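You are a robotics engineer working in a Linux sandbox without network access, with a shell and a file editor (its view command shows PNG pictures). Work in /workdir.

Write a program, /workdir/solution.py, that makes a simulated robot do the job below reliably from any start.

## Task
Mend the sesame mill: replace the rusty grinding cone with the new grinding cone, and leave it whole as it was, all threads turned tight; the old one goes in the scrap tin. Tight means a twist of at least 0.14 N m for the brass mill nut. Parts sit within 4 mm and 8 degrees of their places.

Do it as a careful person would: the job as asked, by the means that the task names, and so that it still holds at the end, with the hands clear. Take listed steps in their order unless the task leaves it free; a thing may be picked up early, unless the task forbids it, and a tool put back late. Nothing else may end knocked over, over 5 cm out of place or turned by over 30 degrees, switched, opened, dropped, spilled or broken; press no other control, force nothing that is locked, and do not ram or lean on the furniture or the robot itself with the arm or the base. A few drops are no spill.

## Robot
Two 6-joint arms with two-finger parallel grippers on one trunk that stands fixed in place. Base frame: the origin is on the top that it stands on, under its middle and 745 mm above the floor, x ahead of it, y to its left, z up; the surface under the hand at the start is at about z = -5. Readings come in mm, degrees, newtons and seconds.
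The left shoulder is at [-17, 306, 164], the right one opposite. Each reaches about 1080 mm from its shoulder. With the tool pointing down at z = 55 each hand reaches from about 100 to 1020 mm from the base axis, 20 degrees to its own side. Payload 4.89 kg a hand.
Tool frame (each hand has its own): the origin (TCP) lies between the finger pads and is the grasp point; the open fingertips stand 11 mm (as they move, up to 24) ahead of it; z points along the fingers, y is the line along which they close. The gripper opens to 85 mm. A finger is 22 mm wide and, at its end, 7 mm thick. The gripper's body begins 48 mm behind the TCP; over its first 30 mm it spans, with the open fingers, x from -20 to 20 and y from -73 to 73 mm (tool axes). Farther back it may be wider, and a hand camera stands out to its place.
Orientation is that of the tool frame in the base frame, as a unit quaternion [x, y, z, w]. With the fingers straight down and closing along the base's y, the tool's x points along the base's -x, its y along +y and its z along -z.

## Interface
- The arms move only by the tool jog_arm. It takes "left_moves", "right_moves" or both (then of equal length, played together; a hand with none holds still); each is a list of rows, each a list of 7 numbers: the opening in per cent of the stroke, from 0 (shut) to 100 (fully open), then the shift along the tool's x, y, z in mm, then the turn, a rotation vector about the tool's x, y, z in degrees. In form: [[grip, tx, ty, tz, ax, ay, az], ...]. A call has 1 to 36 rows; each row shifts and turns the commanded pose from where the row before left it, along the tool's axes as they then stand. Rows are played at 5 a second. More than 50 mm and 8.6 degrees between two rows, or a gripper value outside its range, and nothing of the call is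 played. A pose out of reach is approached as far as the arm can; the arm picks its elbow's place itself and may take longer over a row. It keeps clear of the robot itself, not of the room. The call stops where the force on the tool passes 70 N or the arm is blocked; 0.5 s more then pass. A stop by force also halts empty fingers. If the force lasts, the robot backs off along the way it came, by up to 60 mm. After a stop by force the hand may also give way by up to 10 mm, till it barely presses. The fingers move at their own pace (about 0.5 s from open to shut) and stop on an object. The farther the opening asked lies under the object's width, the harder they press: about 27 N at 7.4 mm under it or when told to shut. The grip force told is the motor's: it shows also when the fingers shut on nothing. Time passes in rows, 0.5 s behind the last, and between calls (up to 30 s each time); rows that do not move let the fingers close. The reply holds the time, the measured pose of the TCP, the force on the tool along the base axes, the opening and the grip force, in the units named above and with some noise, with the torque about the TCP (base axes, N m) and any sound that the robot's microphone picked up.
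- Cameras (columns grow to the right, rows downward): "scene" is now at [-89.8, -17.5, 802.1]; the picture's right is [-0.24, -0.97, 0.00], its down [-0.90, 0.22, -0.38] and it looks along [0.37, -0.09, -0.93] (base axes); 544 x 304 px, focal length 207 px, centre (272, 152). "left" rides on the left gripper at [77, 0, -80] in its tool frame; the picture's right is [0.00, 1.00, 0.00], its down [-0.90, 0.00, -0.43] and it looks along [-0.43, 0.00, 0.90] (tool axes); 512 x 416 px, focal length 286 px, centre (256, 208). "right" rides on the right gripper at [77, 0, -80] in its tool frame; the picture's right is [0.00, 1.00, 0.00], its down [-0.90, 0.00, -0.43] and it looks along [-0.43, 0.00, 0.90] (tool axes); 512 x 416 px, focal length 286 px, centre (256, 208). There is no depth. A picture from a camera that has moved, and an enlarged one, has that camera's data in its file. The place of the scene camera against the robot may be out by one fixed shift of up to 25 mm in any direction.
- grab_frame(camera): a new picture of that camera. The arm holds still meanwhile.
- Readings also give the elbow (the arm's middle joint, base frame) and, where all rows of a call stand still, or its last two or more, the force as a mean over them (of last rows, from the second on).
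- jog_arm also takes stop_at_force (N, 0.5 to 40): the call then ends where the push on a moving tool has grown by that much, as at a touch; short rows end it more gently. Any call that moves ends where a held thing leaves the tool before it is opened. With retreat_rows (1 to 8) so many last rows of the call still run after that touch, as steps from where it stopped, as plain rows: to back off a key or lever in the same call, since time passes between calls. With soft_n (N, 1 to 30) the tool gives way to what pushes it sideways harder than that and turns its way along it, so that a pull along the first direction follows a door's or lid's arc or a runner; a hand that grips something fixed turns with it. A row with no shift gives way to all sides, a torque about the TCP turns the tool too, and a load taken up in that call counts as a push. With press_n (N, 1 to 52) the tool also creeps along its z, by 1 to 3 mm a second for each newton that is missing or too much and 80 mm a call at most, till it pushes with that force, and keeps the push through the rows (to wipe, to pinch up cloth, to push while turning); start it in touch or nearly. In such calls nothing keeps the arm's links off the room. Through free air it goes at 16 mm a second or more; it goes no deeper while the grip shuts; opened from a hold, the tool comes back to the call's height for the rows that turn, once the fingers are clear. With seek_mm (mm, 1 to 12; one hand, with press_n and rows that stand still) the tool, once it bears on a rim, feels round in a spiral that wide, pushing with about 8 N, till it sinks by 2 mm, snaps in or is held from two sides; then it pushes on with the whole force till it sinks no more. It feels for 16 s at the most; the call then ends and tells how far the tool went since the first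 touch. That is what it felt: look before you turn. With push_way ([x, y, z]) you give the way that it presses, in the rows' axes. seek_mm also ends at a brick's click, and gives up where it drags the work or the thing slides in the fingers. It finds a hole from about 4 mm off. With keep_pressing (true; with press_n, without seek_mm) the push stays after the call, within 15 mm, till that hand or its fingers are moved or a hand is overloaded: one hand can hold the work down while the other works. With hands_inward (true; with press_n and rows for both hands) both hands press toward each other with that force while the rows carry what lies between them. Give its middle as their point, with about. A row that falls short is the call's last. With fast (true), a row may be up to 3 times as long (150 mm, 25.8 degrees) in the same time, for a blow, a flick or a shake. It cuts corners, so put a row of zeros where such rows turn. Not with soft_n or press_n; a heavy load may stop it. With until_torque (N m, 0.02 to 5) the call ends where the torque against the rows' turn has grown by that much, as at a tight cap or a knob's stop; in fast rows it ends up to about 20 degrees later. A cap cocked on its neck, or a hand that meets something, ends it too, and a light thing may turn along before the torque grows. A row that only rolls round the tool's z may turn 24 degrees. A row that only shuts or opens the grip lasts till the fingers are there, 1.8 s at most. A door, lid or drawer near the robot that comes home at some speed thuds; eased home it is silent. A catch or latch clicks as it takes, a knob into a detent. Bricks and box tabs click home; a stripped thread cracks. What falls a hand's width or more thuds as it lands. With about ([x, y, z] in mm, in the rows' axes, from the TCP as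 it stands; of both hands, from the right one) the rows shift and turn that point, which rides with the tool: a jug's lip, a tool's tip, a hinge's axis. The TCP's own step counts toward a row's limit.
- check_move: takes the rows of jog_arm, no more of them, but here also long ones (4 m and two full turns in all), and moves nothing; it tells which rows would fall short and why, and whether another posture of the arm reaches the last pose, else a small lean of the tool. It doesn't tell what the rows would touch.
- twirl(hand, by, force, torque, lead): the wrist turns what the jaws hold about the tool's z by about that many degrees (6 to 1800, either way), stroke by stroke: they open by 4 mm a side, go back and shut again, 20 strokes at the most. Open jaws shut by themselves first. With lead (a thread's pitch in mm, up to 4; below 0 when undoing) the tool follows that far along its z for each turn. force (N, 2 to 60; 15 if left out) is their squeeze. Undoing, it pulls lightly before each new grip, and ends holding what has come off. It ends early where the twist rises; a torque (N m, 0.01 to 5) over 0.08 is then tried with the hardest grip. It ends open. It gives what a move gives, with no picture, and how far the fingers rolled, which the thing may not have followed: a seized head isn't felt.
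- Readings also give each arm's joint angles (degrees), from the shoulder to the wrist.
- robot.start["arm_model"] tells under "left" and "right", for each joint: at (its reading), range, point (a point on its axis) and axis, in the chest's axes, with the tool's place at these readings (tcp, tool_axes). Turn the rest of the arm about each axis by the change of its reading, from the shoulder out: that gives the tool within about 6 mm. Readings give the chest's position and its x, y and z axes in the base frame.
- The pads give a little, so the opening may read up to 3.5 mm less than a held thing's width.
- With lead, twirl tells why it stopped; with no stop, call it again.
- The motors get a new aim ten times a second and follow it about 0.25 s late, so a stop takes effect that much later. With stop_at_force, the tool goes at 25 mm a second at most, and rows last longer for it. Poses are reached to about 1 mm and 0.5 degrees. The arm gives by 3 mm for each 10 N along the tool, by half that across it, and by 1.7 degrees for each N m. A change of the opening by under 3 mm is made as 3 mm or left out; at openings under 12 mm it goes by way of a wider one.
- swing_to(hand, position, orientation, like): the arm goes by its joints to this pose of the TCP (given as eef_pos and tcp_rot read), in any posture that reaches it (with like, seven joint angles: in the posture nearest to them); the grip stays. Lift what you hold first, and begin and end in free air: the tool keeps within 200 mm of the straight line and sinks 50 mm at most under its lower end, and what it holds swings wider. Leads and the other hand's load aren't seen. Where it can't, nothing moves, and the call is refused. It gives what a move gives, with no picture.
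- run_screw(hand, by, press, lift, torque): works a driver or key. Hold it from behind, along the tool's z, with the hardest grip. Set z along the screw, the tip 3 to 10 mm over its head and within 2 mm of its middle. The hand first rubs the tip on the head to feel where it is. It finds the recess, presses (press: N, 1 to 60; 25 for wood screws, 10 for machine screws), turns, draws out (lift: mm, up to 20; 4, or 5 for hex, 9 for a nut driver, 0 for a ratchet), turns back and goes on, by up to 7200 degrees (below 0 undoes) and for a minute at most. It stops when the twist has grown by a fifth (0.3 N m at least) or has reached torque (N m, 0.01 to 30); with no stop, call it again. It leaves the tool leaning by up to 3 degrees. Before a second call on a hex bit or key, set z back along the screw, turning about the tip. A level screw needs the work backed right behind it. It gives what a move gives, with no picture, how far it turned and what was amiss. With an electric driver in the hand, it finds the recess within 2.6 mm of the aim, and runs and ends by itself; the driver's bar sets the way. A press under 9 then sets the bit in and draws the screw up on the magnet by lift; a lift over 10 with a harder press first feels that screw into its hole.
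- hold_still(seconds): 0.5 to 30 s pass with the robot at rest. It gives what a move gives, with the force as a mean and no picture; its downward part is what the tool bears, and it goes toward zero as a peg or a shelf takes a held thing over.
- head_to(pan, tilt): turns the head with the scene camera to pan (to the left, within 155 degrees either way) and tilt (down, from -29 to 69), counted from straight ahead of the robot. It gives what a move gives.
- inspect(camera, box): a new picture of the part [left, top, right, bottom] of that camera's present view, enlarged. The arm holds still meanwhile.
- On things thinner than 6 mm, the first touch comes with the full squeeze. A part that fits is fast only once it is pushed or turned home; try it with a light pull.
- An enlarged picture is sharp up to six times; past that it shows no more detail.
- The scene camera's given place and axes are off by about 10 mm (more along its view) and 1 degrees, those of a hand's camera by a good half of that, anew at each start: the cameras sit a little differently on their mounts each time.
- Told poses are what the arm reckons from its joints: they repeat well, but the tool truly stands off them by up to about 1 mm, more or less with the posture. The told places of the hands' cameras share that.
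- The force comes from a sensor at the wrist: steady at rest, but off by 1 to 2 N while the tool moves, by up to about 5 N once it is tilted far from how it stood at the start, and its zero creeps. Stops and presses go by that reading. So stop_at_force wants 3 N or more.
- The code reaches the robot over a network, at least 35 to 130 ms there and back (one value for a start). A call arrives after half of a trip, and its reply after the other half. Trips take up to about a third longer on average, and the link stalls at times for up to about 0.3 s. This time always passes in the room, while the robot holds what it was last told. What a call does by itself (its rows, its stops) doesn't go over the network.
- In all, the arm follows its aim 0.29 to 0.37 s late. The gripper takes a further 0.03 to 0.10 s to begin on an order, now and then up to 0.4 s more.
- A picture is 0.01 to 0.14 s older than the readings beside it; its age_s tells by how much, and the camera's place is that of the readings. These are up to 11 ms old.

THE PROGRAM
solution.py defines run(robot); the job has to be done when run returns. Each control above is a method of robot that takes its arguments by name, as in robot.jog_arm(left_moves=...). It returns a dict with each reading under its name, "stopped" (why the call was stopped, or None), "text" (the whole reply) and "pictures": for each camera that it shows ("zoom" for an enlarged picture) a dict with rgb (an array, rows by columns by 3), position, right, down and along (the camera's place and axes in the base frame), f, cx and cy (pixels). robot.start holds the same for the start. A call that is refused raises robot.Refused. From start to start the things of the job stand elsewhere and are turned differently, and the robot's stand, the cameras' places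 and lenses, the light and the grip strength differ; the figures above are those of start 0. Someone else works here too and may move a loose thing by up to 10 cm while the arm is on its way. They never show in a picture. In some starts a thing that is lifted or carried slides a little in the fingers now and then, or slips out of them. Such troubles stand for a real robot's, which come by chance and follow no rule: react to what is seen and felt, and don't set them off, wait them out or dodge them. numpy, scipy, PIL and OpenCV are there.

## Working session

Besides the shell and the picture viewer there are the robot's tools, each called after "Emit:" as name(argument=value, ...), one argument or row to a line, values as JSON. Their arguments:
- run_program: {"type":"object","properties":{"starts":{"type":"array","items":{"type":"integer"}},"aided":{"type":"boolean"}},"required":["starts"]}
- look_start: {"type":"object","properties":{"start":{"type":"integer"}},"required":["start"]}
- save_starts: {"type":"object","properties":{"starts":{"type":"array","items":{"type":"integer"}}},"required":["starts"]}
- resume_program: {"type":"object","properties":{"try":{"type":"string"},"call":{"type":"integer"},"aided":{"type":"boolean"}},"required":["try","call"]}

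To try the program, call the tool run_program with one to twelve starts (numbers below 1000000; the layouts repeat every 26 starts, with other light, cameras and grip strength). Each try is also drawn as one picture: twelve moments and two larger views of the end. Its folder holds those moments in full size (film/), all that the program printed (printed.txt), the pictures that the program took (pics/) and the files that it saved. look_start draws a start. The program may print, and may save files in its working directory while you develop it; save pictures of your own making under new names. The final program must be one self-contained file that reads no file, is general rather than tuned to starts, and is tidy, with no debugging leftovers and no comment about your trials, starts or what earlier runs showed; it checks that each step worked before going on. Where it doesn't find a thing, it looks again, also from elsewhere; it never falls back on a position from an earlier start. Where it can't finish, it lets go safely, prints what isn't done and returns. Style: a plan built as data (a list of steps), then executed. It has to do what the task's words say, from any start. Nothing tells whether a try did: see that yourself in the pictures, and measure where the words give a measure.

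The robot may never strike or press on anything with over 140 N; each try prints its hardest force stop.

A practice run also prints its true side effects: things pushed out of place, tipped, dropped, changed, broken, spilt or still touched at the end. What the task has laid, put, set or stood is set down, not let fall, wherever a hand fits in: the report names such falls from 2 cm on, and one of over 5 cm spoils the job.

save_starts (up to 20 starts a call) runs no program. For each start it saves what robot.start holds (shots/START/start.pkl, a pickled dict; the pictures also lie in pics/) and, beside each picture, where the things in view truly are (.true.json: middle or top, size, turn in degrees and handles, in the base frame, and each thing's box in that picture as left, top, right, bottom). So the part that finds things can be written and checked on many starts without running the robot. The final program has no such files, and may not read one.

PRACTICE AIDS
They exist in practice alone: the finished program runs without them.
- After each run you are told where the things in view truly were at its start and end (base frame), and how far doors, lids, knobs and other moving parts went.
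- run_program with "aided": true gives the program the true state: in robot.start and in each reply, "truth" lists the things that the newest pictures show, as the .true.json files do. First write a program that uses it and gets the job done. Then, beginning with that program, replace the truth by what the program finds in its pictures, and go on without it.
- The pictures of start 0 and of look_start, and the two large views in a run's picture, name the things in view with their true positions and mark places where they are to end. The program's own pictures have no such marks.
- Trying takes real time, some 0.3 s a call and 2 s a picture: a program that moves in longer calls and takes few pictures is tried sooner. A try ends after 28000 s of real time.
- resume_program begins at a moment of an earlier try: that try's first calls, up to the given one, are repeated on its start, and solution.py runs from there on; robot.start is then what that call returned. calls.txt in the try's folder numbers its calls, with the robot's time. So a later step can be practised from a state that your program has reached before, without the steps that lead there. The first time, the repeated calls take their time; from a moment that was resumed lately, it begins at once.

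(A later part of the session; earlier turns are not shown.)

```bash
cd /workdir && cat src/h_steps.py
```

```text
from g_look import *

# ---------------------------------------------------------------- where parts go

MOST_LEAN = 66.0


class Place:
    """Where a part may go: goals gives its poses there, recheck one anew from close by, and holds tells if it is there."""

    @staticmethod
    def entry(part):
        """How far the part slides on to something before it rests."""
        return 0.0

    @staticmethod
    def shun(bench, goal):
        """Notes that a goal has failed, if there are others."""


class Aside(Place):
    """Bare table near the mill."""

    name, most_slant, count, choice = 'on the table', 20, 6, 60

    @classmethod
    def goals(cls, bench, part):
        """Poses at spots well apart from each other, with room for the part to reach out along x; handiest first."""
        ground, arm = bench.ground, bench.arm
        edge = signed_distance(~ground.bare)
        gap = np.min([thing.distance(ground.points + 15 * UP) for thing in bench.standing(but=[part])], axis=0)
        room = np.where((edge > 20) & (gap > 30), np.minimum(edge + 20, gap), -np.inf)
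        spots = ground.points[::3, ::3][room[::3, ::3] > 0]
        spots = spots[norm(spots - bench.mill.pose[:3, 3]) < 550]
        if not len(spots):
            raise Setback(f'there is no room on the table for the {part.name}')
        cost = (norm(spots - bench.mill.pose[:3, 3]) + abs(norm(spots - arm.shoulder) - EASY_REACH) / 3
                + 2 * np.maximum(beyond(ground.outline, spots) + 180, 0)
                + sum(3 * np.maximum(330 - norm((spots - side.shoulder)[:, :2]), 0) for side in (arm, bench.idle)))
        for height in (25, 25 + HOVER):
            stances = np.c_[spots + (part.kind.waist + height) * UP, np.zeros((len(spots), 3))]
            gaps, costs = crowding(bench, arm, stances, bench.obstacles(arm, [part]), load=False)
            cost += 200 * costs + 1000 * (gaps < 0)
        options = []
        length = np.linspace(0, cls.extent(part.kind.shape) - 15, 5)
        for yaw in range(0, 360, 30):
            least = look_up(room, spots[:, None] + np.outer(length, turn(z=yaw)[:3, 0])).min(1)
            totals = cost + 6 * np.maximum(100 - least, 0)
            for _ in range(cls.count):
                best = spots[totals.argmin()]
                options.append((totals.min(), shift(*best) @ turn(z=yaw)))
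                totals[norm(spots - best) < 80] = np.inf
        options.sort(key=lambda option: option[0])
        return [pose for total, pose in options if total <= options[0][0] + cls.choice]

    @staticmethod
    def extent(shape):
        return shape.corners[:, 0].max()

    @staticmethod
    def recheck(bench, part, goal):
        bench.ground.update(bench.picture(bench.arm.camera))
        return goal if look_up(bench.ground.bare, apply(goal, 0.9 * part.kind.shape.points)).mean() > 0.9 else None

    @staticmethod
    def shun(bench, goal):
        bench.ground.bare &= norm(GRID - goal[:2, 3]) > 70

    @staticmethod
    def holds(bench, part):
        return not bench.on_mill(part.pose) and tilt_of(part.pose) < 10


class Interim(Aside):
    """Bare table anywhere, for a part that is held aslant; it is laid down if it cannot be stood up that way."""

    most_slant, count, choice = 180, 24, 700

    @staticmethod
    def extent(shape):
        return shape.corners.max()


class InTin(Place):
    """The floor of the scrap tin."""

    name, most_slant = 'in the scrap tin', 50

    @staticmethod
    def goals(bench, part):
        return [bench.tin.pose @ shift(x, y, TIN_FLOOR) @ turn(z=yaw)
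                for x, y, yaw in product((-12, 12), (-5, 5), range(0, 360, 30))]

    @staticmethod
    def recheck(bench, part, goal):
        return follow_up(bench, bench.tin, goal)

    @staticmethod
    def holds(bench, part):
        return bench.in_tin(part.middle)


class OnMill(Place):
    """The part's seat on the spindle."""

    name, most_slant = 'on the mill', 12

    @staticmethod
    def goals(bench, part):
        seat = bench.seat(part) @ shift(z=NUT_TRAVEL if part is bench.nut else 0)
        return [seat @ turn(z=yaw) for yaw in range(0, 360, part.kind.symmetry)]

    @staticmethod
    def recheck(bench, part, goal):
        goal = follow_up(bench, bench.mill, goal)
        if goal is not None and part is bench.crank:
            arm, cone = bench.arm, bench.new_cone
            arm.glide(arm.aim @ shift(-30, 30, -10), rest=1)
            bench.note(cone, measure(bench, arm.camera, cone, [cone.pose @ turn(z=yaw) for yaw in cone.kind.yaws], 4)[0])
            square = inv(goal) @ cone.pose @ shift(z=100)
            goal = goal @ shift(*square[:2, 3]) @ turn(z=wrap(yaw_of(square), 90))
        return goal

    @staticmethod
    def entry(part):
        return part.kind.entry

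    @staticmethod
    def holds(bench, part):
        offset = inv(bench.seat(part)) @ part.pose
        return (norm(offset[:2, 3]) < 3 and -3 < offset[2, 3] < 3 + (NUT_TRAVEL if part is bench.nut else 0)
                and tilt_of(offset) < 7.5 and (part is not bench.crank or abs(yaw_of(offset)) < 4))


def follow_up(bench, thing, goal):
    """The goal as it has moved with the thing that it belongs to, or None if that has gone far."""
    before, station = thing.pose, bench.arm.aim
    if not confirm(bench, thing):
        find(bench, thing)
        if apart(before, thing.pose) < 20:
            travel(bench, station)
    return thing.pose @ inv(before) @ goal if apart(before, thing.pose) < 20 else None


# ---------------------------------------------------------------- handling

HOVER = 80.0
CLEAR = 45.0
GUARD = 10.0
EMPTY = 7.0
NUDGE = 60.0
Bite = namedtuple('Bite', 'x z play cost')
BITES = [Bite(0, 12, 14, 0), Bite(0, 18, 7, 4), Bite(-8, 18, 7, 5), Bite(8, 18, 7, 5)]
Grasp = namedtuple('Grasp', 'tool width opening cost')


def keep_hold(bench):
    part = bench.held
    part.pose = bench.arm.pose @ bench.hold
    if bench.arm.width < EMPTY:
        bench.held = None
        part.lose()
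        raise Setback(f'the {part.name} has slipped out of the fingers')


def measure_hold(bench):
    """Looks how the part lies in the fingers, where it may have slid, swung or turned; tells whether it was seen."""
    keep_hold(bench)
    part, tool = bench.held, bench.arm.pose
    pivot = tool @ shift(z=16)
    swung = [pivot @ turn(y=swing) @ inv(pivot) @ part.pose for swing in (0, -4, 4, -8, 8, -14, 14, -20, 20)]
    spins = [0] if part is bench.crank else [0, -22.5, 22.5, 45]
    slid = [shift(z=-slide) @ pose @ turn(z=spin) for slide, pose, spin in product(range(0, 41, 5), swung[:3], spins)]
    best = None, SEEN
    for poses in (swung, slid):
        if best[1] < 0.55:
            view = bench.close_up(bench.arm.camera, part, poses[:3] if poses is swung else poses, 10)
            best = max(best, match(view, part.kind.shape, poses, 8, (5, 1, 5, 0.5, 5, 1), tool), key=lambda fit: fit[1])
    if best[0] is not None:
        bench.hold, part.pose = inv(bench.arm.pose) @ best[0], best[0]
    return best[0] is not None


def slant(grasp):
    """The angle between the tool and the axis of the part that it holds."""
    return 180 - tilt_of(grasp)


def righted(kind, grasp):
    """How a part in this grasp is set down, lest the hand come too low: upright, lying along x, or overturned."""
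    square = turn(z=np.degrees(np.arctan2(*grasp[:2, 1])))
    lying = [turn(y=tilt_of(kind.rests[1][0])) @ turn(z=yaw) @ square for yaw in (0, 180)]
    attitude = min(UPRIGHT, *lying, kind.rests[-1][0], key=lambda option: max(slant(option @ grasp), MOST_LEAN))
    return shift(z=-kind.lowest(attitude)) @ attitude


def grasps(kind, pose, bites=BITES):
    """Ways to take a part, as deep as what it lies on and is to rest on allows; tool is a pose in the part's frame.

    A bite tells where on the pads the part's waist is, and by how much the fingers open wider than that.
    """
    for bite, (rank, waist) in product(bites, enumerate(kind.waists)):
        opening, reach = waist.width + bite.play, fingertip(waist.width)
        tips, hand = oblong(11, waist.width / 2 + 7, reach), hand_balls(opening)
        swings = sorted({wrap(way * angle) for angle in waist.slants for way in (1, -1)}, key=abs)
        for swing, yaw in product(swings, waist.sides):
            tool = shift(waist.x, 0, waist.z) @ turn(z=yaw) @ turn(y=180 + swing) @ shift(-bite.x, 0, -bite.z)
            if abs((pose @ tool)[2, 1]) > 0.38:
                continue
            rests = [shift(z=-kind.lowest(pose)) @ pose, righted(kind, tool)]
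            for rest in rests:
                tool = shift(*rest[2, :3] * max(0, 2.5 - apply(rest @ tool, tips)[:, 2].min())) @ tool
            centres, (x, _, z) = apply(tool, hand[:, :3]), apply(inv(tool), (waist.x, 0, waist.z))
            gaps = np.minimum(apply(rests[1], centres)[:, 2], kind.distance(centres)) - hand[:, 3]
            if gaps.min() > -2 and abs(x) < 11 and z < reach - 2 and all(slant(rest @ tool) < MOST_LEAN for rest in rests):
                yield Grasp(tool, waist.width, opening, bite.cost + 3 * rank ** 2)


def first_stop(grasp, place):
    """A part that is held too much aslant is set on the table, to be taken anew."""
    return place if slant(grasp) <= place.most_slant else Interim


def rate_visits(bench, part, tools, start=None):
    """For each pose of the tool at a part, the cost of being there and of backing straight off."""
    return sum(rate(bench, bench.arm, [tool @ shift(z=-back) for tool in tools], [part], start) for back in (0, HOVER))


def rate_carry(bench, part, grasp, goals):
    """The cost of taking a part with this grasp, and of setting it down at the best of the goals."""
    tool, rest = part.pose @ grasp, righted(part.kind, grasp)
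    astride_spindle = bench.on_mill(part.pose) and tool[:2, 2] @ (apply(tool, 15 * UP) - bench.mill.middle)[:2] > 3
    cost = np.inf if astride_spindle else rate_visits(bench, part, [tool])[0]
    if cost < np.inf:
        cost += rate_visits(bench, part, [goal @ rest @ grasp for goal in goals], tool).min()
    leaning = (slant(grasp) > 1) + (slant(tool) / 45) ** 2 + (slant(rest @ grasp) / 55) ** 2
    cost += 10 * sum(apart(tool, balk) < 15 and abs(np.diag(inv(tool) @ balk)).min() > 0.975 for balk in part.balks)
    return cost + leaning + 10 * abs(tool[2, 1]) + tilt_of(rest) / 4


def choose_grasp(bench, part, place):
    """The grasp that leaves the hand most room, both where it takes the part and where it sets it down."""
    arm, kind = bench.arm, part.kind
    options, costs = list(grasps(kind, part.pose)), []
    goals = lru_cache(lambda stop: stop.goals(bench, part))
    detour = 1 + rate_visits(bench, part, all_round(arm, apply(goals(place)[0], (0, 0, kind.waist + 25)))).min()
    for grasp in options:
        arm.opening, stop = grasp.opening, first_stop(grasp.tool, place)
        cost = grasp.cost + (stop is not place) * min(detour, 50)
        if cost < min(costs, default=np.inf):
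            cost += rate_carry(bench, part, grasp.tool, goals(stop))
        costs.append(cost)
    return cheapest(options, costs, f'take the {part.name}')


def choose_goal(bench, part, stop, place):
    """The goal at a stop with most room for the hand, now and when it takes the part on to its place."""
    goals, rest = stop.goals(bench, part), righted(part.kind, inv(bench.hold))
    costs = rate_visits(bench, part, [goal @ rest @ inv(bench.hold) for goal in goals])
    if stop is Interim:
        later, ends = np.full(len(goals), 50), place.goals(bench, part)
        for grasp, *_ in grasps(part.kind, rest, BITES[:1]):
            after, straight = righted(part.kind, grasp), slant(grasp) < 1
            if straight or tilt_of(after) < tilt_of(rest) - 45:
                onward = rate_visits(bench, part, [goal @ after @ grasp for goal in (ends if straight else goals)])
                later = np.minimum(later, rate_visits(bench, part, [goal @ rest @ grasp for goal in goals]) + min(*onward, 25))
        costs += later + np.linspace(0, 5, len(goals))
    return cheapest(goals, costs, f'set the {part.name} down')


def nudges(bench, part):
    """Ways to push one of a low part's waists, clear of all else: the fingertips' start and end, and the waist's end."""
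    points, floor = apply(part.pose, part.kind.shape.points), bench.floor(part.middle)
    if points[:, 2].max() > floor + 60:
        return
    for (x, z), way in product({waist[:2] for waist in part.kind.waists}, ring(1, 0, 16)):
        waist = np.r_[apply(part.pose, (x, 0, z))[:2], floor + 9]
        swept, ahead = np.vstack([points + share * NUDGE * way for share in (0.3, 0.65, 1)]), waist + (NUDGE + 20) * way
        free = min(obstacle.distance(swept).min() for obstacle in (MAST, *bench.standing(but=[part]))) > -2
        if free and beyond(bench.ground.outline, ahead) < -40 and bench.in_tin(ahead) == bench.in_tin(waist):
            lane = (points - waist)[abs((points - waist) @ np.cross(UP, way)) < 15]
            behind = waist + (lane @ way).min() * way
            yield behind - 22 * way, behind + (NUDGE - 10) * way, waist + NUDGE * way


def nudge(bench, part):
    """Pushes a part that has fallen into a corner along the table with shut fingers, to where there is more room."""
    arm, options, costs = bench.arm, [], []
    arm.opening = 0.0
    wrists = lathe(*product((20, 45), range(-135, 136, 45)), sides=8)
    for start, end, waist in nudges(bench, part):
        tools = [facing(arm, start, fingertip(0), wrist) for wrist in wrists]
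        ends = [shift(*end - start) @ tool for tool in tools]
        hemmed_in = np.minimum(rate_visits(bench, part, all_round(arm, waist + 20 * UP)), 30).mean()
        options += zip(tools, ends)
        costs += list(rate_visits(bench, None, tools) + rate_visits(bench, part, ends) + hemmed_in)
    tool, end = cheapest(options, costs, f'take the {part.name}')
    travel(bench, tool @ shift(z=-HOVER), [tool, end])
    arm.jog([tool, end], stop_at_force=6)
    part.lose()
    arm.glide(arm.aim @ shift(z=-HOVER))


def reach_for(bench, part, place):
    """Finds a part, measures it from close by and brings the open fingers round it; gives the grasp."""
    arm, measured = bench.arm, False
    for _ in range(6):
        if part.pose is None:
            find(bench, part)
        try:
            grasp = choose_grasp(bench, part, place)
        except Cramped:
            if not bench.cramped:
                raise
            nudge(bench, part)
            measured = False
            continue
        tool, arm.opening = part.pose @ grasp.tool, grasp.opening
        threaded = part is bench.nut and bench.on_spindle(part.pose)
        if threaded:
            tool = nut_grip(bench, arm.stance(arm.aim)[5])
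        travel(bench, tool @ shift(z=-HOVER), all_round(arm, tool[:3, 3]) if threaded else [tool])
        if measured or bench.wedged(part):
            if arm.glide(tool, stop_at_force=GUARD) and apart(arm.pose, tool) > 2:
                part.balks.append(tool)
                raise Setback(f'the fingers met something at the {part.name}')
            return grasp
        before = part.middle
        measured = confirm(bench, part) and norm(part.middle - before) < 15
    raise Cramped(f'the {part.name} could not be measured')


def take(bench, part, place):
    arm = bench.arm
    grasp = reach_for(bench, part, place)
    mounted = bench.on_mill(part.pose)
    if part is bench.nut and bench.on_spindle(part.pose):
        unscrew(bench)
    bench.hold = inv(arm.pose) @ part.pose
    bench.hold[1, 3] = inv(grasp.tool)[1, 3]
    arm.grip(0)
    if not (EMPTY if bench.wedged(part) else grasp.width - 4) < arm.width < grasp.width + 2.5:
        part.balks.append(arm.aim)
        raise Setback(f'the fingers did not close on the {part.name} as they should')
    bench.held, part.balks = part, []
    if mounted and norm((part.pose - bench.mill.pose)[:2, 3]) > 10:
        arm.glide(arm.aim @ shift(z=-60), stop_at_force=6)
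        keep_hold(bench)
    clear = bench.ground.level + CLEAR + mounted * SPINDLE_TOP
    arm.glide(shift(z=clear - part.kind.lowest(part.pose)) @ arm.aim, 60)
    keep_hold(bench)


def lower(bench, tool, entry):
    """Lowers the held part towards the tool's pose, giving way to side forces; tells whether it bears on something."""
    arm = bench.arm
    if arm.glide(shift(z=entry + 4) @ tool, stop_at_force=GUARD):
        return True
    arm.settle(shift(z=entry + 4) @ tool, 0.3 if entry else 1.5)
    free = arm.feel()[0]
    heights = [*np.linspace(entry - 4, 3, int(entry / 25) + 2)] if entry > 10 else []
    for height in heights + [-1.5, *range(-3, -8 if entry else -20, -2)]:
        for _ in range(4):
            goal = shift(z=height) @ tool
            stopped = arm.glide(goal, 25 if apart(arm.aim, goal) > 12 else 8, stop_at_force=GUARD)
            push = arm.feel()[0] - free
            keep_hold(bench)
            if entry and norm(push[:2]) > max(2.5, push[2]):
                tool = shift(*0.15 * push[:2]) @ tool
            elif push[2] > 2:
                return True
            if not stopped:
                break
        else:
            return True
    return False


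def let_go(bench):
    arm, part = bench.arm, bench.held
    part.pose = arm.pose @ bench.hold
    arm.grip(arm.width + 16)
    bench.held = None
    arm.glide(arm.aim @ shift(z=-HOVER))


def put(bench, part, place):
    """Sets the held part in its place, or on the table if it cannot be seen how it lies in the fingers."""
    arm, stop = bench.arm, place
    for _ in range(8):
        stop = first_stop(bench.hold, stop if measure_hold(bench) else Aside)
        entry, rest = stop.entry(part), righted(part.kind, inv(bench.hold))
        goal = choose_goal(bench, part, stop, place)
        above = shift(z=CLEAR + (bench.ground.level + SPINDLE_TOP - goal[2, 3] if entry else 0))
        tool = goal @ rest @ inv(bench.hold)
        try:
            travel(bench, above @ tool, [tool, tool @ shift(z=-HOVER)])
        except Cramped:
            stop.shun(bench, goal)
            raise
        goal = stop.recheck(bench, part, goal) if measure_hold(bench) or issubclass(stop, Aside) else None
        if goal is None:
            continue
        planned, tool = tool, goal @ rest @ inv(bench.hold)
        if apart(planned @ shift(z=-HAND_LENGTH), tool @ shift(z=-HAND_LENGTH)) > 30:
            continue
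        arm.glide(above @ tool)
        bears = lower(bench, tool, entry)
        if entry and abs((arm.pose - tool)[2, 3] - entry) < 3:
            arm.jog([arm.aim] * 10, press_n=6, seek_mm=3)
        height = (arm.pose - tool)[2, 3]
        if height > 2.5 and measure_hold(bench):
            height = (part.pose - goal @ rest)[2, 3]
        if bears and abs(height) < (2.5 if entry else 40):
            if entry and part is bench.crank:
                hub = shift(*goal[:3, 3])
                arm.glide(hub @ turn(z=yaw_of(inv(goal) @ bench.mill.pose)) @ inv(hub) @ arm.aim, rest=1)
            return let_go(bench)
        stop.shun(bench, goal)
        arm.glide(above @ goal @ rest @ inv(bench.hold), 60)
    raise Setback(f'the {part.name} would not go {stop.name}')


def move_part(bench, name, place):
    part = bench.things[name]
    for _ in range(4):
        if bench.held is not part:
            take(bench, part, place)
        put(bench, part, place)
        if not confirm(bench, part):
            find(bench, part)
        if place.holds(bench, part):
            return
    raise Cramped(f'the {name} is not yet as it should be {place.name}')


def ensure(bench, name, place):
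    """Looks whether a part is in its place, and brings it there if it is not."""
    part = bench.things[name]
    if bench.held is not part and (part.pose is None or not (hover(bench, part.middle) and confirm(bench, part, 25))):
        find(bench, part)
    if bench.held is part or not place.holds(bench, part):
        move_part(bench, name, place)


# ---------------------------------------------------------------- the nut's thread

PITCH = 1.25
SWING = 155.0
TIGHT = 0.22


def nut_grip(bench, roll):
    return facing(bench.arm, bench.nut.pose[:3, 3] + 28.5 * UP, 0, (0, 0, roll))


def wind_back(bench, roll, squeeze):
    """Opens, turns the wrist to that roll and takes the nut again; gives force and torque as felt while open."""
    arm = bench.arm
    arm.grip(NUT.width + 11)
    arm.roll(roll - arm.stance(arm.aim)[5])
    arm.settle(nut_grip(bench, roll), 0.6)
    unloaded = arm.feel()
    arm.grip(squeeze)
    return unloaded


def nut_rise(bench):
    return (bench.nut.pose - bench.seat(bench.nut))[2, 3]


def note_rise(bench, rise):
    bench.nut.pose = bench.seat(bench.nut) @ shift(z=np.clip(rise, 0, NUT_TRAVEL))


def comes_off(arm, unloaded):
    for _ in range(2):
        arm.glide(shift(z=2) @ arm.aim, rest=3)
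        if unloaded[2] - arm.reading('force')[2] > 2.5:
            return False
    return True


def unscrew(bench):
    """Turns the nut back, stroke by stroke, till a light pull lifts it."""
    arm = bench.arm
    note_rise(bench, nut_rise(bench))
    for _ in range(12):
        force, _ = wind_back(bench, SWING, 0 if nut_rise(bench) < 1 else NUT.width - 4.5)
        hold = inv(arm.pose) @ bench.nut.pose
        if abs(arm.width - NUT.width) > 4 or arm.roll(-2 * SWING, lead=PITCH):
            raise Setback('the nut could not be turned')
        note_rise(bench, nut_rise(bench) + PITCH * SWING / 180)
        if comes_off(arm, force):
            bench.nut.pose = arm.pose @ hold
            return
    raise Setback('the nut does not come off its thread')


def move_nut(bench, place):
    """Moves the nut. Should it have fallen into the hopper, the crank is taken off to get at it."""
    nut, crank = bench.nut, bench.crank
    if nut.pose is None:
        find(bench, nut)
    if bench.held is not nut and bench.wedged(nut):
        ensure(bench, 'crank', Aside)
        nut.lose()
    if place is OnMill and (crank.pose is None or not OnMill.holds(bench, crank)):
        ensure(bench, 'nut', Aside)
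        move_part(bench, 'crank', OnMill)
    move_part(bench, 'nut', place)


def tighten(bench):
    """Runs the nut down, slowly near its seat, and turns it on till the wrist measures a tight twist."""
    arm, nut = bench.arm, bench.nut
    reach_for(bench, nut, OnMill)
    note_rise(bench, nut_rise(bench))
    twist = 0.0
    for _ in range(14):
        near = nut_rise(bench) < 2.0
        _, torque = wind_back(bench, -SWING, 0 if near else NUT.width - 4.5)
        stopped = arm.roll(2 * SWING - 15, 6 if near else 22, PITCH, until_torque=0.1)
        note_rise(bench, nut_rise(bench) - PITCH * (arm.stance(arm.pose)[5] + SWING) / 360)
        twist = arm.feel()[1][2] - torque[2]
        for _ in range(24 if stopped or twist > 0.07 else 0):
            if twist < TIGHT and arm.stance(arm.aim)[5] < SWING:
                arm.roll(2.5)
                twist = arm.feel()[1][2] - torque[2]
        if twist >= TIGHT:
            break
    arm.grip(NUT.width + 16)
    arm.glide(shift(z=HOVER) @ arm.aim)
    if twist < TIGHT or not confirm(bench, nut) or apart(nut.pose, bench.seat(nut)) > 2.5:
        raise Setback('the nut is not tight on its seat')
    print(f'The nut is tight: {twist:.2f} N m.')


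# ---------------------------------------------------------------- the plan

def recover(bench):
    """After a setback: doubts parts that may have shifted, frees the fingers of what they do not carry, and backs away."""
    arm = bench.arm
    for part in bench.standing(but=[bench.mill]):
        if (part.balks or bench.on_mill(part.pose)) and not bench.on_spindle(part.pose):
            part.lose()
    if bench.held:
        with suppress(Setback):
            keep_hold(bench)
    if not bench.held and arm.opening < arm.width - 2:
        arm.grip(arm.width + 16)
    if arm.aim[2, 3] < 260:
        arm.glide(shift(z=HOVER) @ arm.aim, 60)


def withdraw(bench):
    arm = bench.arm
    travel(bench, shift(z=max(380 - arm.aim[2, 3], 0)) @ arm.aim)


def give_up(bench):
    """Sets down what the hand holds: on bare table if there is a way, else gently on what is right under it."""
    arm, part = bench.arm, bench.held
    with suppress(Setback):
        recover(bench)
        if bench.held:
            put(bench, part, Aside)
    if bench.held:
        keep_hold(bench)
        arm.glide(shift(z=bench.ground.level - part.kind.lowest(part.pose)) @ arm.aim, 15, stop_at_force=4)
        let_go(bench)


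PLAN = [
    ('find the mill and the scrap tin', survey),
    ('measure the mill', take_bearings),
    ('have the new cone standing ready', ensure, 'new cone', Aside),
    ('unscrew the nut and lay it aside', move_nut, Aside),
    ('lift off the crank and lay it aside', move_part, 'crank', Aside),
    ('put the rusty cone in the scrap tin', move_part, 'rusty cone', InTin),
    ('fit the new cone', move_part, 'new cone', OnMill),
    ('fit the crank', move_part, 'crank', OnMill),
    ('set the nut on the spindle', move_nut, OnMill),
    ('turn the nut tight', tighten),
    ('see that the rusty cone is still in the scrap tin', ensure, 'rusty cone', InTin),
    ('take the hand away', withdraw),
]
ATTEMPTS = 10


def attempt(bench, action, *arguments):
    bench.cramped = []
    for failures in range(ATTEMPTS):
        try:
            if failures:
                recover(bench)
            pick_arm(bench)
            action(bench, *arguments)
            return True
        except Setback as setback:
            print(f'Setback: {setback}.')
            bench.cramped += [bench.arm] * isinstance(setback, Cramped)
    return False


def run(robot):
    bench = Bench(robot)
    for number, (title, *step) in enumerate(PLAN):
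        if not attempt(bench, *step):
            attempt(bench, give_up)
            print('Not done: ' + '; '.join(left[0] for left in PLAN[number:]) + '.')
            return
        print(f'Done: {title}.')
```

```bash
cd /workdir && sed -n 50,135p src/b_models.py
```

```text
class PartKind(Kind):
    """A part of the mill: it fits every symmetry degrees, at the height seat, after sliding on by entry.

    It stands in the first of its rests and lies in the second. The fingers take it at one of its waists, best
    at the first, turned by any of the angles in sides and leaning from its axis by any of those in slants.
    """

    def __init__(self, shape, bulk, rests, waists, symmetry, seat, entry):
        super().__init__(shape, bulk, rests)
        self.waists, self.symmetry, self.seat, self.entry = waists, symmetry, seat, entry
        self.waist, self.width = waists[0].z, waists[0].width
        self.yaws = [yaw for yaw in range(-42, 43, 6) if abs(yaw) <= rests[0][1] / 2]

    def tumbled(self, point, anchor, most_tilt):
        """Poses of all attitudes up to that tilt, with the anchor at a point."""
        return [shift(*point) @ turn(z=heading) @ turn(y=tilt) @ turn(z=roll) @ inv(shift(*anchor))
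                for tilt in range(20, most_tilt + 1, 20) for heading in np.arange(0, 360, 20 / np.sin(np.radians(tilt)))
                for roll in range(0, self.rests[0][1], 24)]


def cone_kind(colour):
    shape = Shape([lathe((16.5, 0), (24, 30), (13, 34)), lathe((13, 34), (13, 85)),
                   block((-8.75, 8.75), (-8.75, 8.75), (85, 100))],
                  marks=[(ring(5.9, 100), (0, 0, 1)), (ring(5.9, 0), (0, 0, -1))],
                  paint=[(colour, np.vstack([lathe((19, 10), (22, 22), (18.5, 32), (13, 48), (13, 63), (13, 78), sides=8),
                                             ring(8.75, 93, 4), oblong(7, 7, 100)]))])
    bulk = [lathe((17, 0), (25, 30), (13, 35), sides=12), lathe((13.5, 34), (13.5, 85), sides=12),
            block((-8.5, 8.5), (-8.5, 8.5), (85, 99))]
    rests = [(UPRIGHT, 90), *((turn(y=tilt) @ turn(z=roll), 360) for tilt, roll in product((99.5, 72), (22.5, -22.5)))]
    flats = np.arange(22.5, 360, 45)
    waists = [Waist(0, 72, 24, flats, range(0, 166, 15)), Waist(0, 27, 47, flats, range(90, 151, 15))]
    return PartKind(shape, bulk, rests, waists, symmetry=90, seat=83.0, entry=115.6)


def leaflet_kind():
    face = shift(y=-95, z=2) @ turn(x=62)
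    sheet = apply(face, block((-210, 210), (0, 297), (-0.5, 0)))

    def printed(spots):
        return apply(face, [(u, v, 0) for u, v in spots])

    drawings = [[(76, 15), (187, 15), (187, 113), (76, 113)], [(-181, 168), (-128, 138), (-88, 165)],
                [(-55, 41), (8, 10), (56, 39)]]
    paint = [('brown', printed(product((85, 178), (25, 103)))),
             ('brown', printed([(-155, 165), (-132, 155), (-108, 165), (-132, 185), (-28, 38), (5, 26), (32, 38), (0, 60)])),
             ('paper', printed([*product((-190, -75, 62), (65, 95, 140, 200)), (-25, 145), (60, 283), (180, 283), (190, 190)]))]
    shape = Shape([sheet], [(printed(drawing), face[:3, 2]) for drawing in drawings], paint=paint, tint=0.85, spacing=8)
    return Kind(shape, [np.vstack([sheet, oblong(210, 97, 0)]) * (1.05, 1, 1)], [(UPRIGHT, 360)])


SPINDLE = Shape(screens=[lathe((4.5, 183), (4.5, SPINDLE_TOP), sides=8)])
MILL = MillKind(
    Shape([block((-84.7, 84.7), (-74.6, 74.6), (0, BOARD_TOP)), lathe((51.7, BOARD_TOP), (51.7, 24.4)),
           lathe((32.6, 113.5), (57.1, 139.7), (55.8, HOPPER_TOP), sides=96)],
          screens=[lathe((32.6, 75), (32.6, 113.5), sides=12), lathe((26, 24), (26, 75), sides=8),
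                   lathe((18, 139), (23, 201), sides=8)],
          paint=[('brown', np.vstack([oblong(75, 65, 17.5), oblong(75, 25, 17.5), oblong(30, 65, 17.5)]))], spacing=4),
    [block((-85, 85), (-75, 75), (0, 18)), lathe((55, 18), (59, 142), sides=12), lathe((6, 140), (6, 199), sides=8)],
    [(UPRIGHT, 180)])
TIN = Kind(
    Shape([rounded(74.6, 59.6, 10, 0, 30)], paint=[('blue', np.vstack([oblong(55, 40, 30), oblong(20, 15, 30)]))],
          spacing=4),
    [block((-75, 75), (y, y + 4), (0, 30)) for y in (-60, 56)] + [block((x, x + 4), (-60, 60), (0, 30)) for x in (-75, 71)],
    [(UPRIGHT, 180)])
NUT = PartKind(
    Shape([lathe((15.05, 5), (15.05, 16), sides=48), lathe((8, 0), (8, 5))],
          marks=[(ring(4.35, 16, 24), (0, 0, 1)), (ring(4.35, 0, 24), (0, 0, -1))],
          paint=[('brass', np.vstack([ring(10, 16, 8), ring(15, 10, 8), ring(11.5, 5, 8)]))]),
    [lathe((15.5, 0), (15.5, 16), sides=12)],
    [(UPRIGHT, 1), (turn(y=90), 360), (turn(y=180), 1)],
    [Waist(0, 10.5, 30, range(0, 360, 30), range(0, 181, 15))], symmetry=30, seat=184.0, entry=7.3)
CRANK = PartKind(
    Shape([block((-15.9, 15.9), (-15.9, 15.9), (0, 14.8)), block((15.9, 98), (-6.8, 6.8), (0.5, 5.9)),
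           lathe((7, 5.9), (11.3, 30), (11.7, 40), (10, 44), sides=16, x=88)],
          marks=[(oblong(9.35, 9.35, 14.8), (0, 0, 1)), (oblong(9.35, 9.35, 0), (0, 0, -1))],
          paint=[('brass', np.vstack([ring(6, 44, 4, 88), ring(11.3, 30, 6, 88)])),
                 ('black', np.vstack([oblong(12.5, 12.5, 14.8), oblong(12.5, 12.5, 0), block((30, 45, 60), (0,), (0.5, 5.9))]))]),
    [block((-16, 16), (-16, 16), (0, 15)), block((16, 98), (-7, 7), (0, 6)), lathe((12, 6), (12, 44), sides=8, x=88)],
    [(UPRIGHT, 360), (turn(y=3.3) @ turn(x=90), 360), (turn(y=3.3) @ turn(x=-90), 360), (turn(y=197.3), 360)],
    [Waist(0, 7.5, 32, (0, 180), (0, 15, 30, 165, 180)), Waist(88, 34, 23, (90, 270), range(15, 136, 15)),
     Waist(88, 34, 23, range(45, 360, 90), (30, 45, 60))],
    symmetry=360, seat=168.5, entry=14.5)
KINDS = {'mill': MILL, 'scrap tin': TIN, 'leaflet': leaflet_kind(), 'nut': NUT, 'crank': CRANK,
         'rusty cone': cone_kind('brown'), 'new cone': cone_kind('steel')}
```

```bash
cd /workdir && ls runs | tail -3 && cat dev/tw.py && python dev/tw.py 038 235 236 2>&1 | tail -70
```

```text
038_start240
038_start241
038_start251
import sys,pickle,glob,numpy as np
from scipy.spatial.transform import Rotation as Ro
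def go(d,n=60):
    R=pickle.load(open(d+'/rec.pkl','rb')); k0=max(i for i,r in enumerate(R) if 'until_torque' in r[1]); out=[]
    for i in range(k0-2,len(R)):
        nm,k,rep=R[i]
        if nm!='jog_arm': break
        h='left' if 'left_moves' in k else 'right'; t=rep.get('truth'); T={x['name']:x for x in (t['things'] if isinstance(t,dict) else t or [])}
        if len(k[h+'_moves'])==1: continue
        M=Ro.from_quat(rep[h+'_tcp_rot']).as_matrix(); y=np.degrees(np.arctan2(M[1,0],M[0,0])); ny=T.get('brass mill nut',{}).get('yaw',np.nan); my=T.get('sesame mill',{}).get('yaw',np.nan)
        out.append('%.2f n%.0f d%.0f w%.1f'%(rep[h+'_moment'][2],(ny-my+180)%360-180,(y-ny+15)%30-15,rep[h+'_grip_width']))
    print(d.split('/')[-1],' | '.join(out))
for a in sys.argv[2:]: go('/workdir/runs/%03d_start%s'%(int(sys.argv[1]),a))
038_start235 0.02 n103 d-14 w41.3 | -0.01 n103 d-14 w30.1 | -0.13 n19 d-14 w30.1 | -0.13 n19 d-13 w30.1 | 0.13 n17 d-13 w30.1 | 0.14 n15 d-14 w30.1 | 0.18 n12 d-13 w30.1 | 0.18 n10 d-14 w30.1 | 0.23 n7 d-13 w30.1 | 0.21 n5 d-14 w30.1 | 0.19 n3 d-14 w30.1 | 0.23 n0 d-14 w30.1 | 0.20 n0 d14 w30.1 | 0.16 n0 d11 w30.1 | 0.13 n0 d9 w29.4 | 0.10 n0 d6 w29.4 | 0.03 n0 d3 w29.1 | 0.02 n0 d1 w29.1 | -0.05 n0 d-2 w28.8 | -0.11 n0 d-4 w28.5 | 0.11 n0 d-6 w28.2 | 0.46 n0 d-8 w28.2 | -0.01 n0 d-9 w46.1 | -0.01 n0 d-9 w46.1
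038_start236 0.00 n97 d-4 w40.7 | 0.00 n101 d-8 w27.5 | -0.13 n5 d-7 w27.5 | -0.12 n5 d-7 w27.5 | 0.11 n3 d-7 w27.5 | 0.12 n1 d-7 w27.5 | 0.16 n-1 d-8 w27.5 | 0.14 n-4 d-7 w27.5 | 0.21 n-7 d-7 w27.5 | 0.18 n-9 d-7 w27.5 | 0.25 n-11 d-8 w27.5 | 0.00 n-11 d-8 w46.0 | -0.03 n-11 d-8 w46.0
```

```bash
cd /workdir && python dev/tw.py 037 219 220 221 222 223 224 225 226 227 228 229 230 2>&1 | sed 's/ d-\?[0-9]* w[0-9.]*//g' | cut -c1-260; python dev/tw.py 038 231 232 233 234 237 238 239 240 241 251 2>&1 | sed 's/ d-\?[0-9]* w[0-9.]*//g' | cut -c1-260; sed -n 60,179p src/d_arm.py
```

```text
037_start219 -0.02 n112 | -0.02 n117 | -0.13 n27 | -0.12 n28 | 0.12 n25 | 0.14 n23 | 0.14 n21 | 0.19 n18 | 0.21 n16 | -0.01 n16 | -0.03 n16
037_start220 -0.02 n102 | -0.03 n102 | -0.04 n6 | -0.05 n6 | 0.13 n4 | 0.13 n1 | 0.16 n-1 | 0.19 n-4 | 0.20 n-6 | -0.01 n-6 | -0.03 n-6
037_start221 -0.01 n80 | -0.01 n80 | -0.14 n-5 | -0.14 n-5 | 0.13 n-7 | 0.17 n-9 | 0.20 n-12 | 0.19 n-14 | 0.24 n-17 | -0.01 n-17 | -0.02 n-17
037_start222 0.00 n131 | 0.00 n131 | -0.12 n41 | -0.11 n41 | 0.14 n39 | 0.13 n37 | 0.18 n34 | 0.21 n31 | 0.19 n29 | 0.17 n27 | 0.19 n25 | 0.19 n23 | 0.20 n21 | 0.18 n21 | 0.17 n21 | 0.12 n21 | 0.07 n21 | 0.03 n21 | -0.04 n21 | -0.12 n21 | -0.13 n21 | 0.24 n21 
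037_start223 0.01 n112 | 0.02 n112 | -0.11 n27 | -0.12 n27 | 0.17 n25 | 0.17 n23 | 0.20 n20 | 0.16 n18 | 0.24 n15 | -0.01 n15 | 0.00 n15
037_start224 0.01 n107 | 0.02 n113 | -0.13 n17 | -0.11 n17 | 0.16 n15 | 0.19 n12 | 0.19 n10 | 0.24 n7 | 0.01 n8 | 0.00 n8
037_start225 -0.02 n95 | -0.01 n100 | -0.15 n9 | -0.14 n9 | 0.15 n8 | 0.14 n5 | 0.15 n2 | 0.18 n0 | 0.21 n-3 | -0.02 n-3 | -0.04 n-3
037_start226 -0.01 n154 | 0.01 n153 | -0.14 n58 | -0.15 n59 | 0.14 n57 | 0.15 n54 | 0.18 n52 | 0.21 n49 | -0.01 n49 | -0.02 n49
037_start227 -0.02 n99 | 0.00 n99 | 0.00 n21 | 0.02 n21 | 0.12 n19 | 0.13 n16 | 0.18 n14 | 0.17 n11 | 0.20 n9 | 0.01 n9 | 0.00 n9
037_start228 0.01 n153 | 0.00 n153 | -0.10 n53 | 0.00 n53 | 0.13 n51 | 0.13 n49 | 0.15 n46 | 0.19 n44 | 0.19 n41 | 0.24 n39 | 0.01 n39 | 0.00 n39
037_start229 0.01 n103 | -0.01 n103 | -0.08 n12 | -0.07 n12 | 0.13 n10 | 0.13 n7 | 0.17 n5 | 0.21 n2 | 0.20 n0 | 0.21 n-2 | 0.21 n-5 | 0.23 n-8 | 0.01 n-8 | 0.01 n-8
037_start230 0.02 n133 | 0.04 n138 | -0.11 n27 | -0.08 n27 | 0.17 n25 | 0.15 n23 | 0.24 n20 | 0.02 n20 | 0.00 n20
038_start231 0.01 n-49 | 0.03 n-49 | -0.14 n-150 | -0.14 n-150 | 0.14 n-152 | 0.13 n-154 | 0.21 n-157 | 0.24 n-159 | 0.00 n-159 | -0.01 n-159
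038_start232 0.00 n109 | 0.00 n109 | -0.13 n22 | -0.01 n22 | 0.14 n20 | 0.18 n17 | 0.16 n15 | 0.22 n12 | 0.01 n13 | -0.01 n13
038_start233 0.02 n125 | 0.02 n125 | -0.15 n18 | -0.14 n18 | 0.14 n16 | 0.19 n14 | 0.18 n11 | 0.23 n9 | 0.22 n7 | 0.24 n4 | 0.02 n4 | -0.01 n4
038_start234 0.03 n90 | 0.05 n90 | -0.11 n3 | -0.11 n3 | 0.17 n2 | 0.19 n-1 | 0.21 n-3 | 0.26 n-6 | 0.03 n-6 | 0.02 n-6
038_start237 0.01 n111 | 0.01 n111 | -0.13 n15 | -0.13 n16 | 0.15 n14 | 0.16 n11 | 0.20 n9 | 0.18 n7 | 0.23 n4 | 0.00 n4 | -0.02 n4
038_start238 -0.01 n144 | 0.00 n144 | -0.10 n41 | -0.11 n41 | 0.13 n40 | 0.16 n37 | 0.17 n35 | 0.19 n32 | 0.22 n30 | 0.00 n30 | 0.00 n30
038_start239 0.00 n130 | 0.00 n130 | -0.14 n37 | -0.14 n37 | 0.14 n35 | 0.17 n33 | 0.19 n30 | 0.21 n28 | 0.24 n25 | 0.01 n25 | -0.04 n25
038_start240 0.00 n108 | 0.01 n113 | -0.14 n9 | -0.14 n9 | 0.15 n7 | 0.18 n5 | 0.17 n2 | 0.23 n0 | 0.01 n0 | -0.01 n0
038_start241 0.02 n67 | 0.03 n74 | -0.12 n-10 | -0.12 n-10 | 0.16 n-12 | 0.18 n-14 | 0.21 n-17 | 0.22 n-19 | 0.26 n-22 | 0.00 n-22 | 0.02 n-22
038_start251 -0.01 n-44 | -0.01 n-44 | -0.11 n-124 | -0.11 n-124 | 0.14 n-126 | 0.13 n-128 | 0.18 n-131 | 0.19 n-133 | 0.20 n-136 | 0.22 n-138 | 0.01 n-138 | 0.01 n-138
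    return pose


def divided(start, end, length, angle):
    count = int(max(apart(start, end) / length, norm(rotvec(inv(start) @ end)) / angle)) + 1
    return [between(start, end, (k + 1) / count) for k in range(count)]


class Arm:
    """One arm. A stance is the TCP's x, y, z and the wrist's pitch, lean and roll; snags are stances where it stuck."""

    def __init__(self, link, name):
        self.link, self.name, self.side = link, name, 1 if name == 'right' else -1
        self.shoulder = np.add(link.readings['chest position'], link.readings['arm_model'][name]['point'][0])
        self.camera = Camera(name, link.readings['pictures'][name], lambda: self.pose)
        self.aim, self.opening, self.snags = self.pose, min(self.width, STROKE), []

    def reading(self, name):
        return np.array(self.link.readings[f'{self.name}_{name}'], float)

    @property
    def width(self):
        return float(self.reading('grip_width'))

    @property
    def pose(self):
        pose = shift(*self.reading('eef_pos'))
        pose[:3, :3] = Rotation.from_quat(self.reading('tcp_rot')).as_matrix()
        return pose

    def plane(self, points, aside):
        """Forward and inward axes of the arm when the points lie that far beside its plane."""
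        x, y = np.moveaxis(points[..., :2] - self.shoulder[:2], -1, 0)
        heading = np.arctan2(y, x) - self.side * np.arcsin(np.clip(aside / np.hypot(x, y), -1, 1))
        forward = np.stack([np.cos(heading), np.sin(heading), 0 * heading], -1)
        return forward, self.side * np.cross(UP, forward)

    def stance(self, pose):
        x, y, z, place = pose[:3].T
        forward, inward = self.plane(place - HAND_LENGTH * z, WRIST_ASIDE)
        pitch = np.arctan2(-z @ forward, -z[2])
        ahead = np.cos(pitch) * forward - np.sin(pitch) * UP
        return np.r_[place, np.degrees([pitch, np.arcsin(z @ inward), np.arctan2(ahead @ y, -ahead @ x)])]

    def postures(self, stances):
        """For each stance: the tool's pose, balls that fill the links, and the degrees left to any joint's end."""
        place, (pitch, lean, roll) = stances[:, :3], np.radians(stances[:, 3:].T[..., None])
        forward, inward = self.plane(place, WRIST_ASIDE + HAND_LENGTH * np.sin(lean[:, 0]))
        ahead = np.cos(pitch) * forward - np.sin(pitch) * UP
        z = np.sin(lean) * inward - np.cos(lean) * (np.sin(pitch) * forward + np.cos(pitch) * UP)
        x = -np.cos(roll) * ahead - np.sin(roll) * np.cross(z, ahead)
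        tools = np.tile(np.eye(4), (len(stances), 1, 1))
        tools[:, :3] = np.stack([x, np.cross(z, x), z, place], -1)
        wrist = place - HAND_LENGTH * z - WRIST_AHEAD * ahead - WRIST_ASIDE * inward - self.shoulder
        span = np.maximum(norm(wrist), 1.0)
        bend = np.arccos(np.clip((span ** 2 - UPPER_ARM ** 2 - FOREARM ** 2) / (2 * UPPER_ARM * FOREARM), -1, 1))
        raised = (np.arctan2((wrist * forward).sum(1), wrist[:, 2])
                  - np.arctan2(FOREARM * np.sin(bend), UPPER_ARM + FOREARM * np.cos(bend)))
        elbow = UPPER_ARM * (np.sin(raised)[:, None] * forward + np.cos(raised)[:, None] * UP)
        links = [(0 * elbow - 110 * UP, 76), (0 * elbow, 68), (80 * inward, 61), (150 * inward, 61)]
        links += [(194 * inward + x * forward + y * UP, 20) for x, y, _ in ring(41, 0, 8) if y < 1]
        links += [(share * elbow + 138 * inward, 58) for share in (0.17, 0.33, 0.5, 0.67, 0.83)]
        links += [(elbow + aside * inward, 68) for aside in (152, 80, 7)]
        links += [(elbow + share * (wrist - elbow) + 7 * inward, 50) for share in (0.2, 0.36, 0.52, 0.68, 0.84)]
        links += [(elbow + 1.025 * (wrist - elbow), 58), (wrist + 65 * inward, 52)]
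        links += [(wrist + WRIST_ASIDE * inward + out * ahead, radius) for out, radius in ((-12, 56), (50, 52))]
        balls = np.stack([np.c_[self.shoulder + centres, np.full(len(stances), radius)] for centres, radius in links], 1)
        raised, bend, pitch, lean, roll = np.degrees([raised, bend, pitch[:, 0], lean[:, 0], roll[:, 0]])
        slack = np.min([raised + 90, 160 - bend, bend - 10, raised + bend - pitch + 60, 70 - abs(lean),
                        ROLL_LIMIT - abs(roll), 180 - 100 * abs((wrist * inward).sum(1))], axis=0)
        return tools, balls, slack

    def jog(self, poses, turning=8.5, **options):
        """Goes through the poses, each in one row if a row can be that long; tells whether an asked-for stop came."""
        while poses:
            poses = [pose for start, end in zip([self.aim, *poses], poses) for pose in divided(start, end, 49, turning)]
            way, poses = [self.aim, *poses[:36]], poses[36:]
            steps = [inv(before) @ after for before, after in zip(way, way[1:])]
            rows = [np.r_[100 * self.opening / STROKE, step[:3, 3], rotvec(step)].round(4).tolist() for step in steps]
            stopped = self.link.call('jog_arm', **{f'{self.name}_moves': rows}, **options)['stopped']
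            self.reckon(way[0], way[-1], stopped or 'press_n' in options)
            if stopped and 'asked' not in stopped and 'seek_mm' not in options:
                if 'left the tool' not in stopped:
                    self.snags.append(self.stance(self.pose))
                raise Setback(stopped)
            if stopped:
                return True
        return False

    def reckon(self, start, end, astray):
        """Rows count from the commanded pose, which is not told: blends the pose asked for with the one measured."""
        measured = self.pose
        self.aim = between(end, measured, 1.0 if norm(rotvec(inv(end) @ measured)) > 1.5 else 0.15)
        trust = 1.0 if astray or apart(end, measured) > 3 else 0.25 + min(apart(start, end) / 600, 0.5)
        self.aim[:3, 3] = between(end, measured, trust)[:3, 3]

    def glide(self, goal, speed=120.0, rest=0, **options):
        """Goes straight to a pose at so many mm a second, then stands still for some rows."""
        return self.jog(divided(self.aim, goal, speed / 5, 6) + [goal] * rest, **options)

    def settle(self, goal, tolerance=0.3):
        for _ in range(6):
            self.glide(goal)
            if norm((self.pose - goal)[:2, 3]) < tolerance:
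                return

    def roll(self, angle, pace=22.0, lead=0.0, **options):
        """Turns about the tool's axis by pace degrees a row, advancing by lead for each full turn."""
        count = int(abs(angle) / pace) + 1
        turned = np.linspace(0, angle, count + 1)[1:]
        return self.jog([self.aim @ shift(z=lead * part / 360) @ turn(z=part) for part in turned], 23, **options)

    def grip(self, opening):
        self.opening = float(np.clip(opening, 0, STROKE))
        self.jog([self.aim] * 2)

    def feel(self):
        """The force and the torque on the tool at rest, along the base axes."""
        self.jog([self.aim] * 3)
        return self.reading('force'), self.reading('moment')
```

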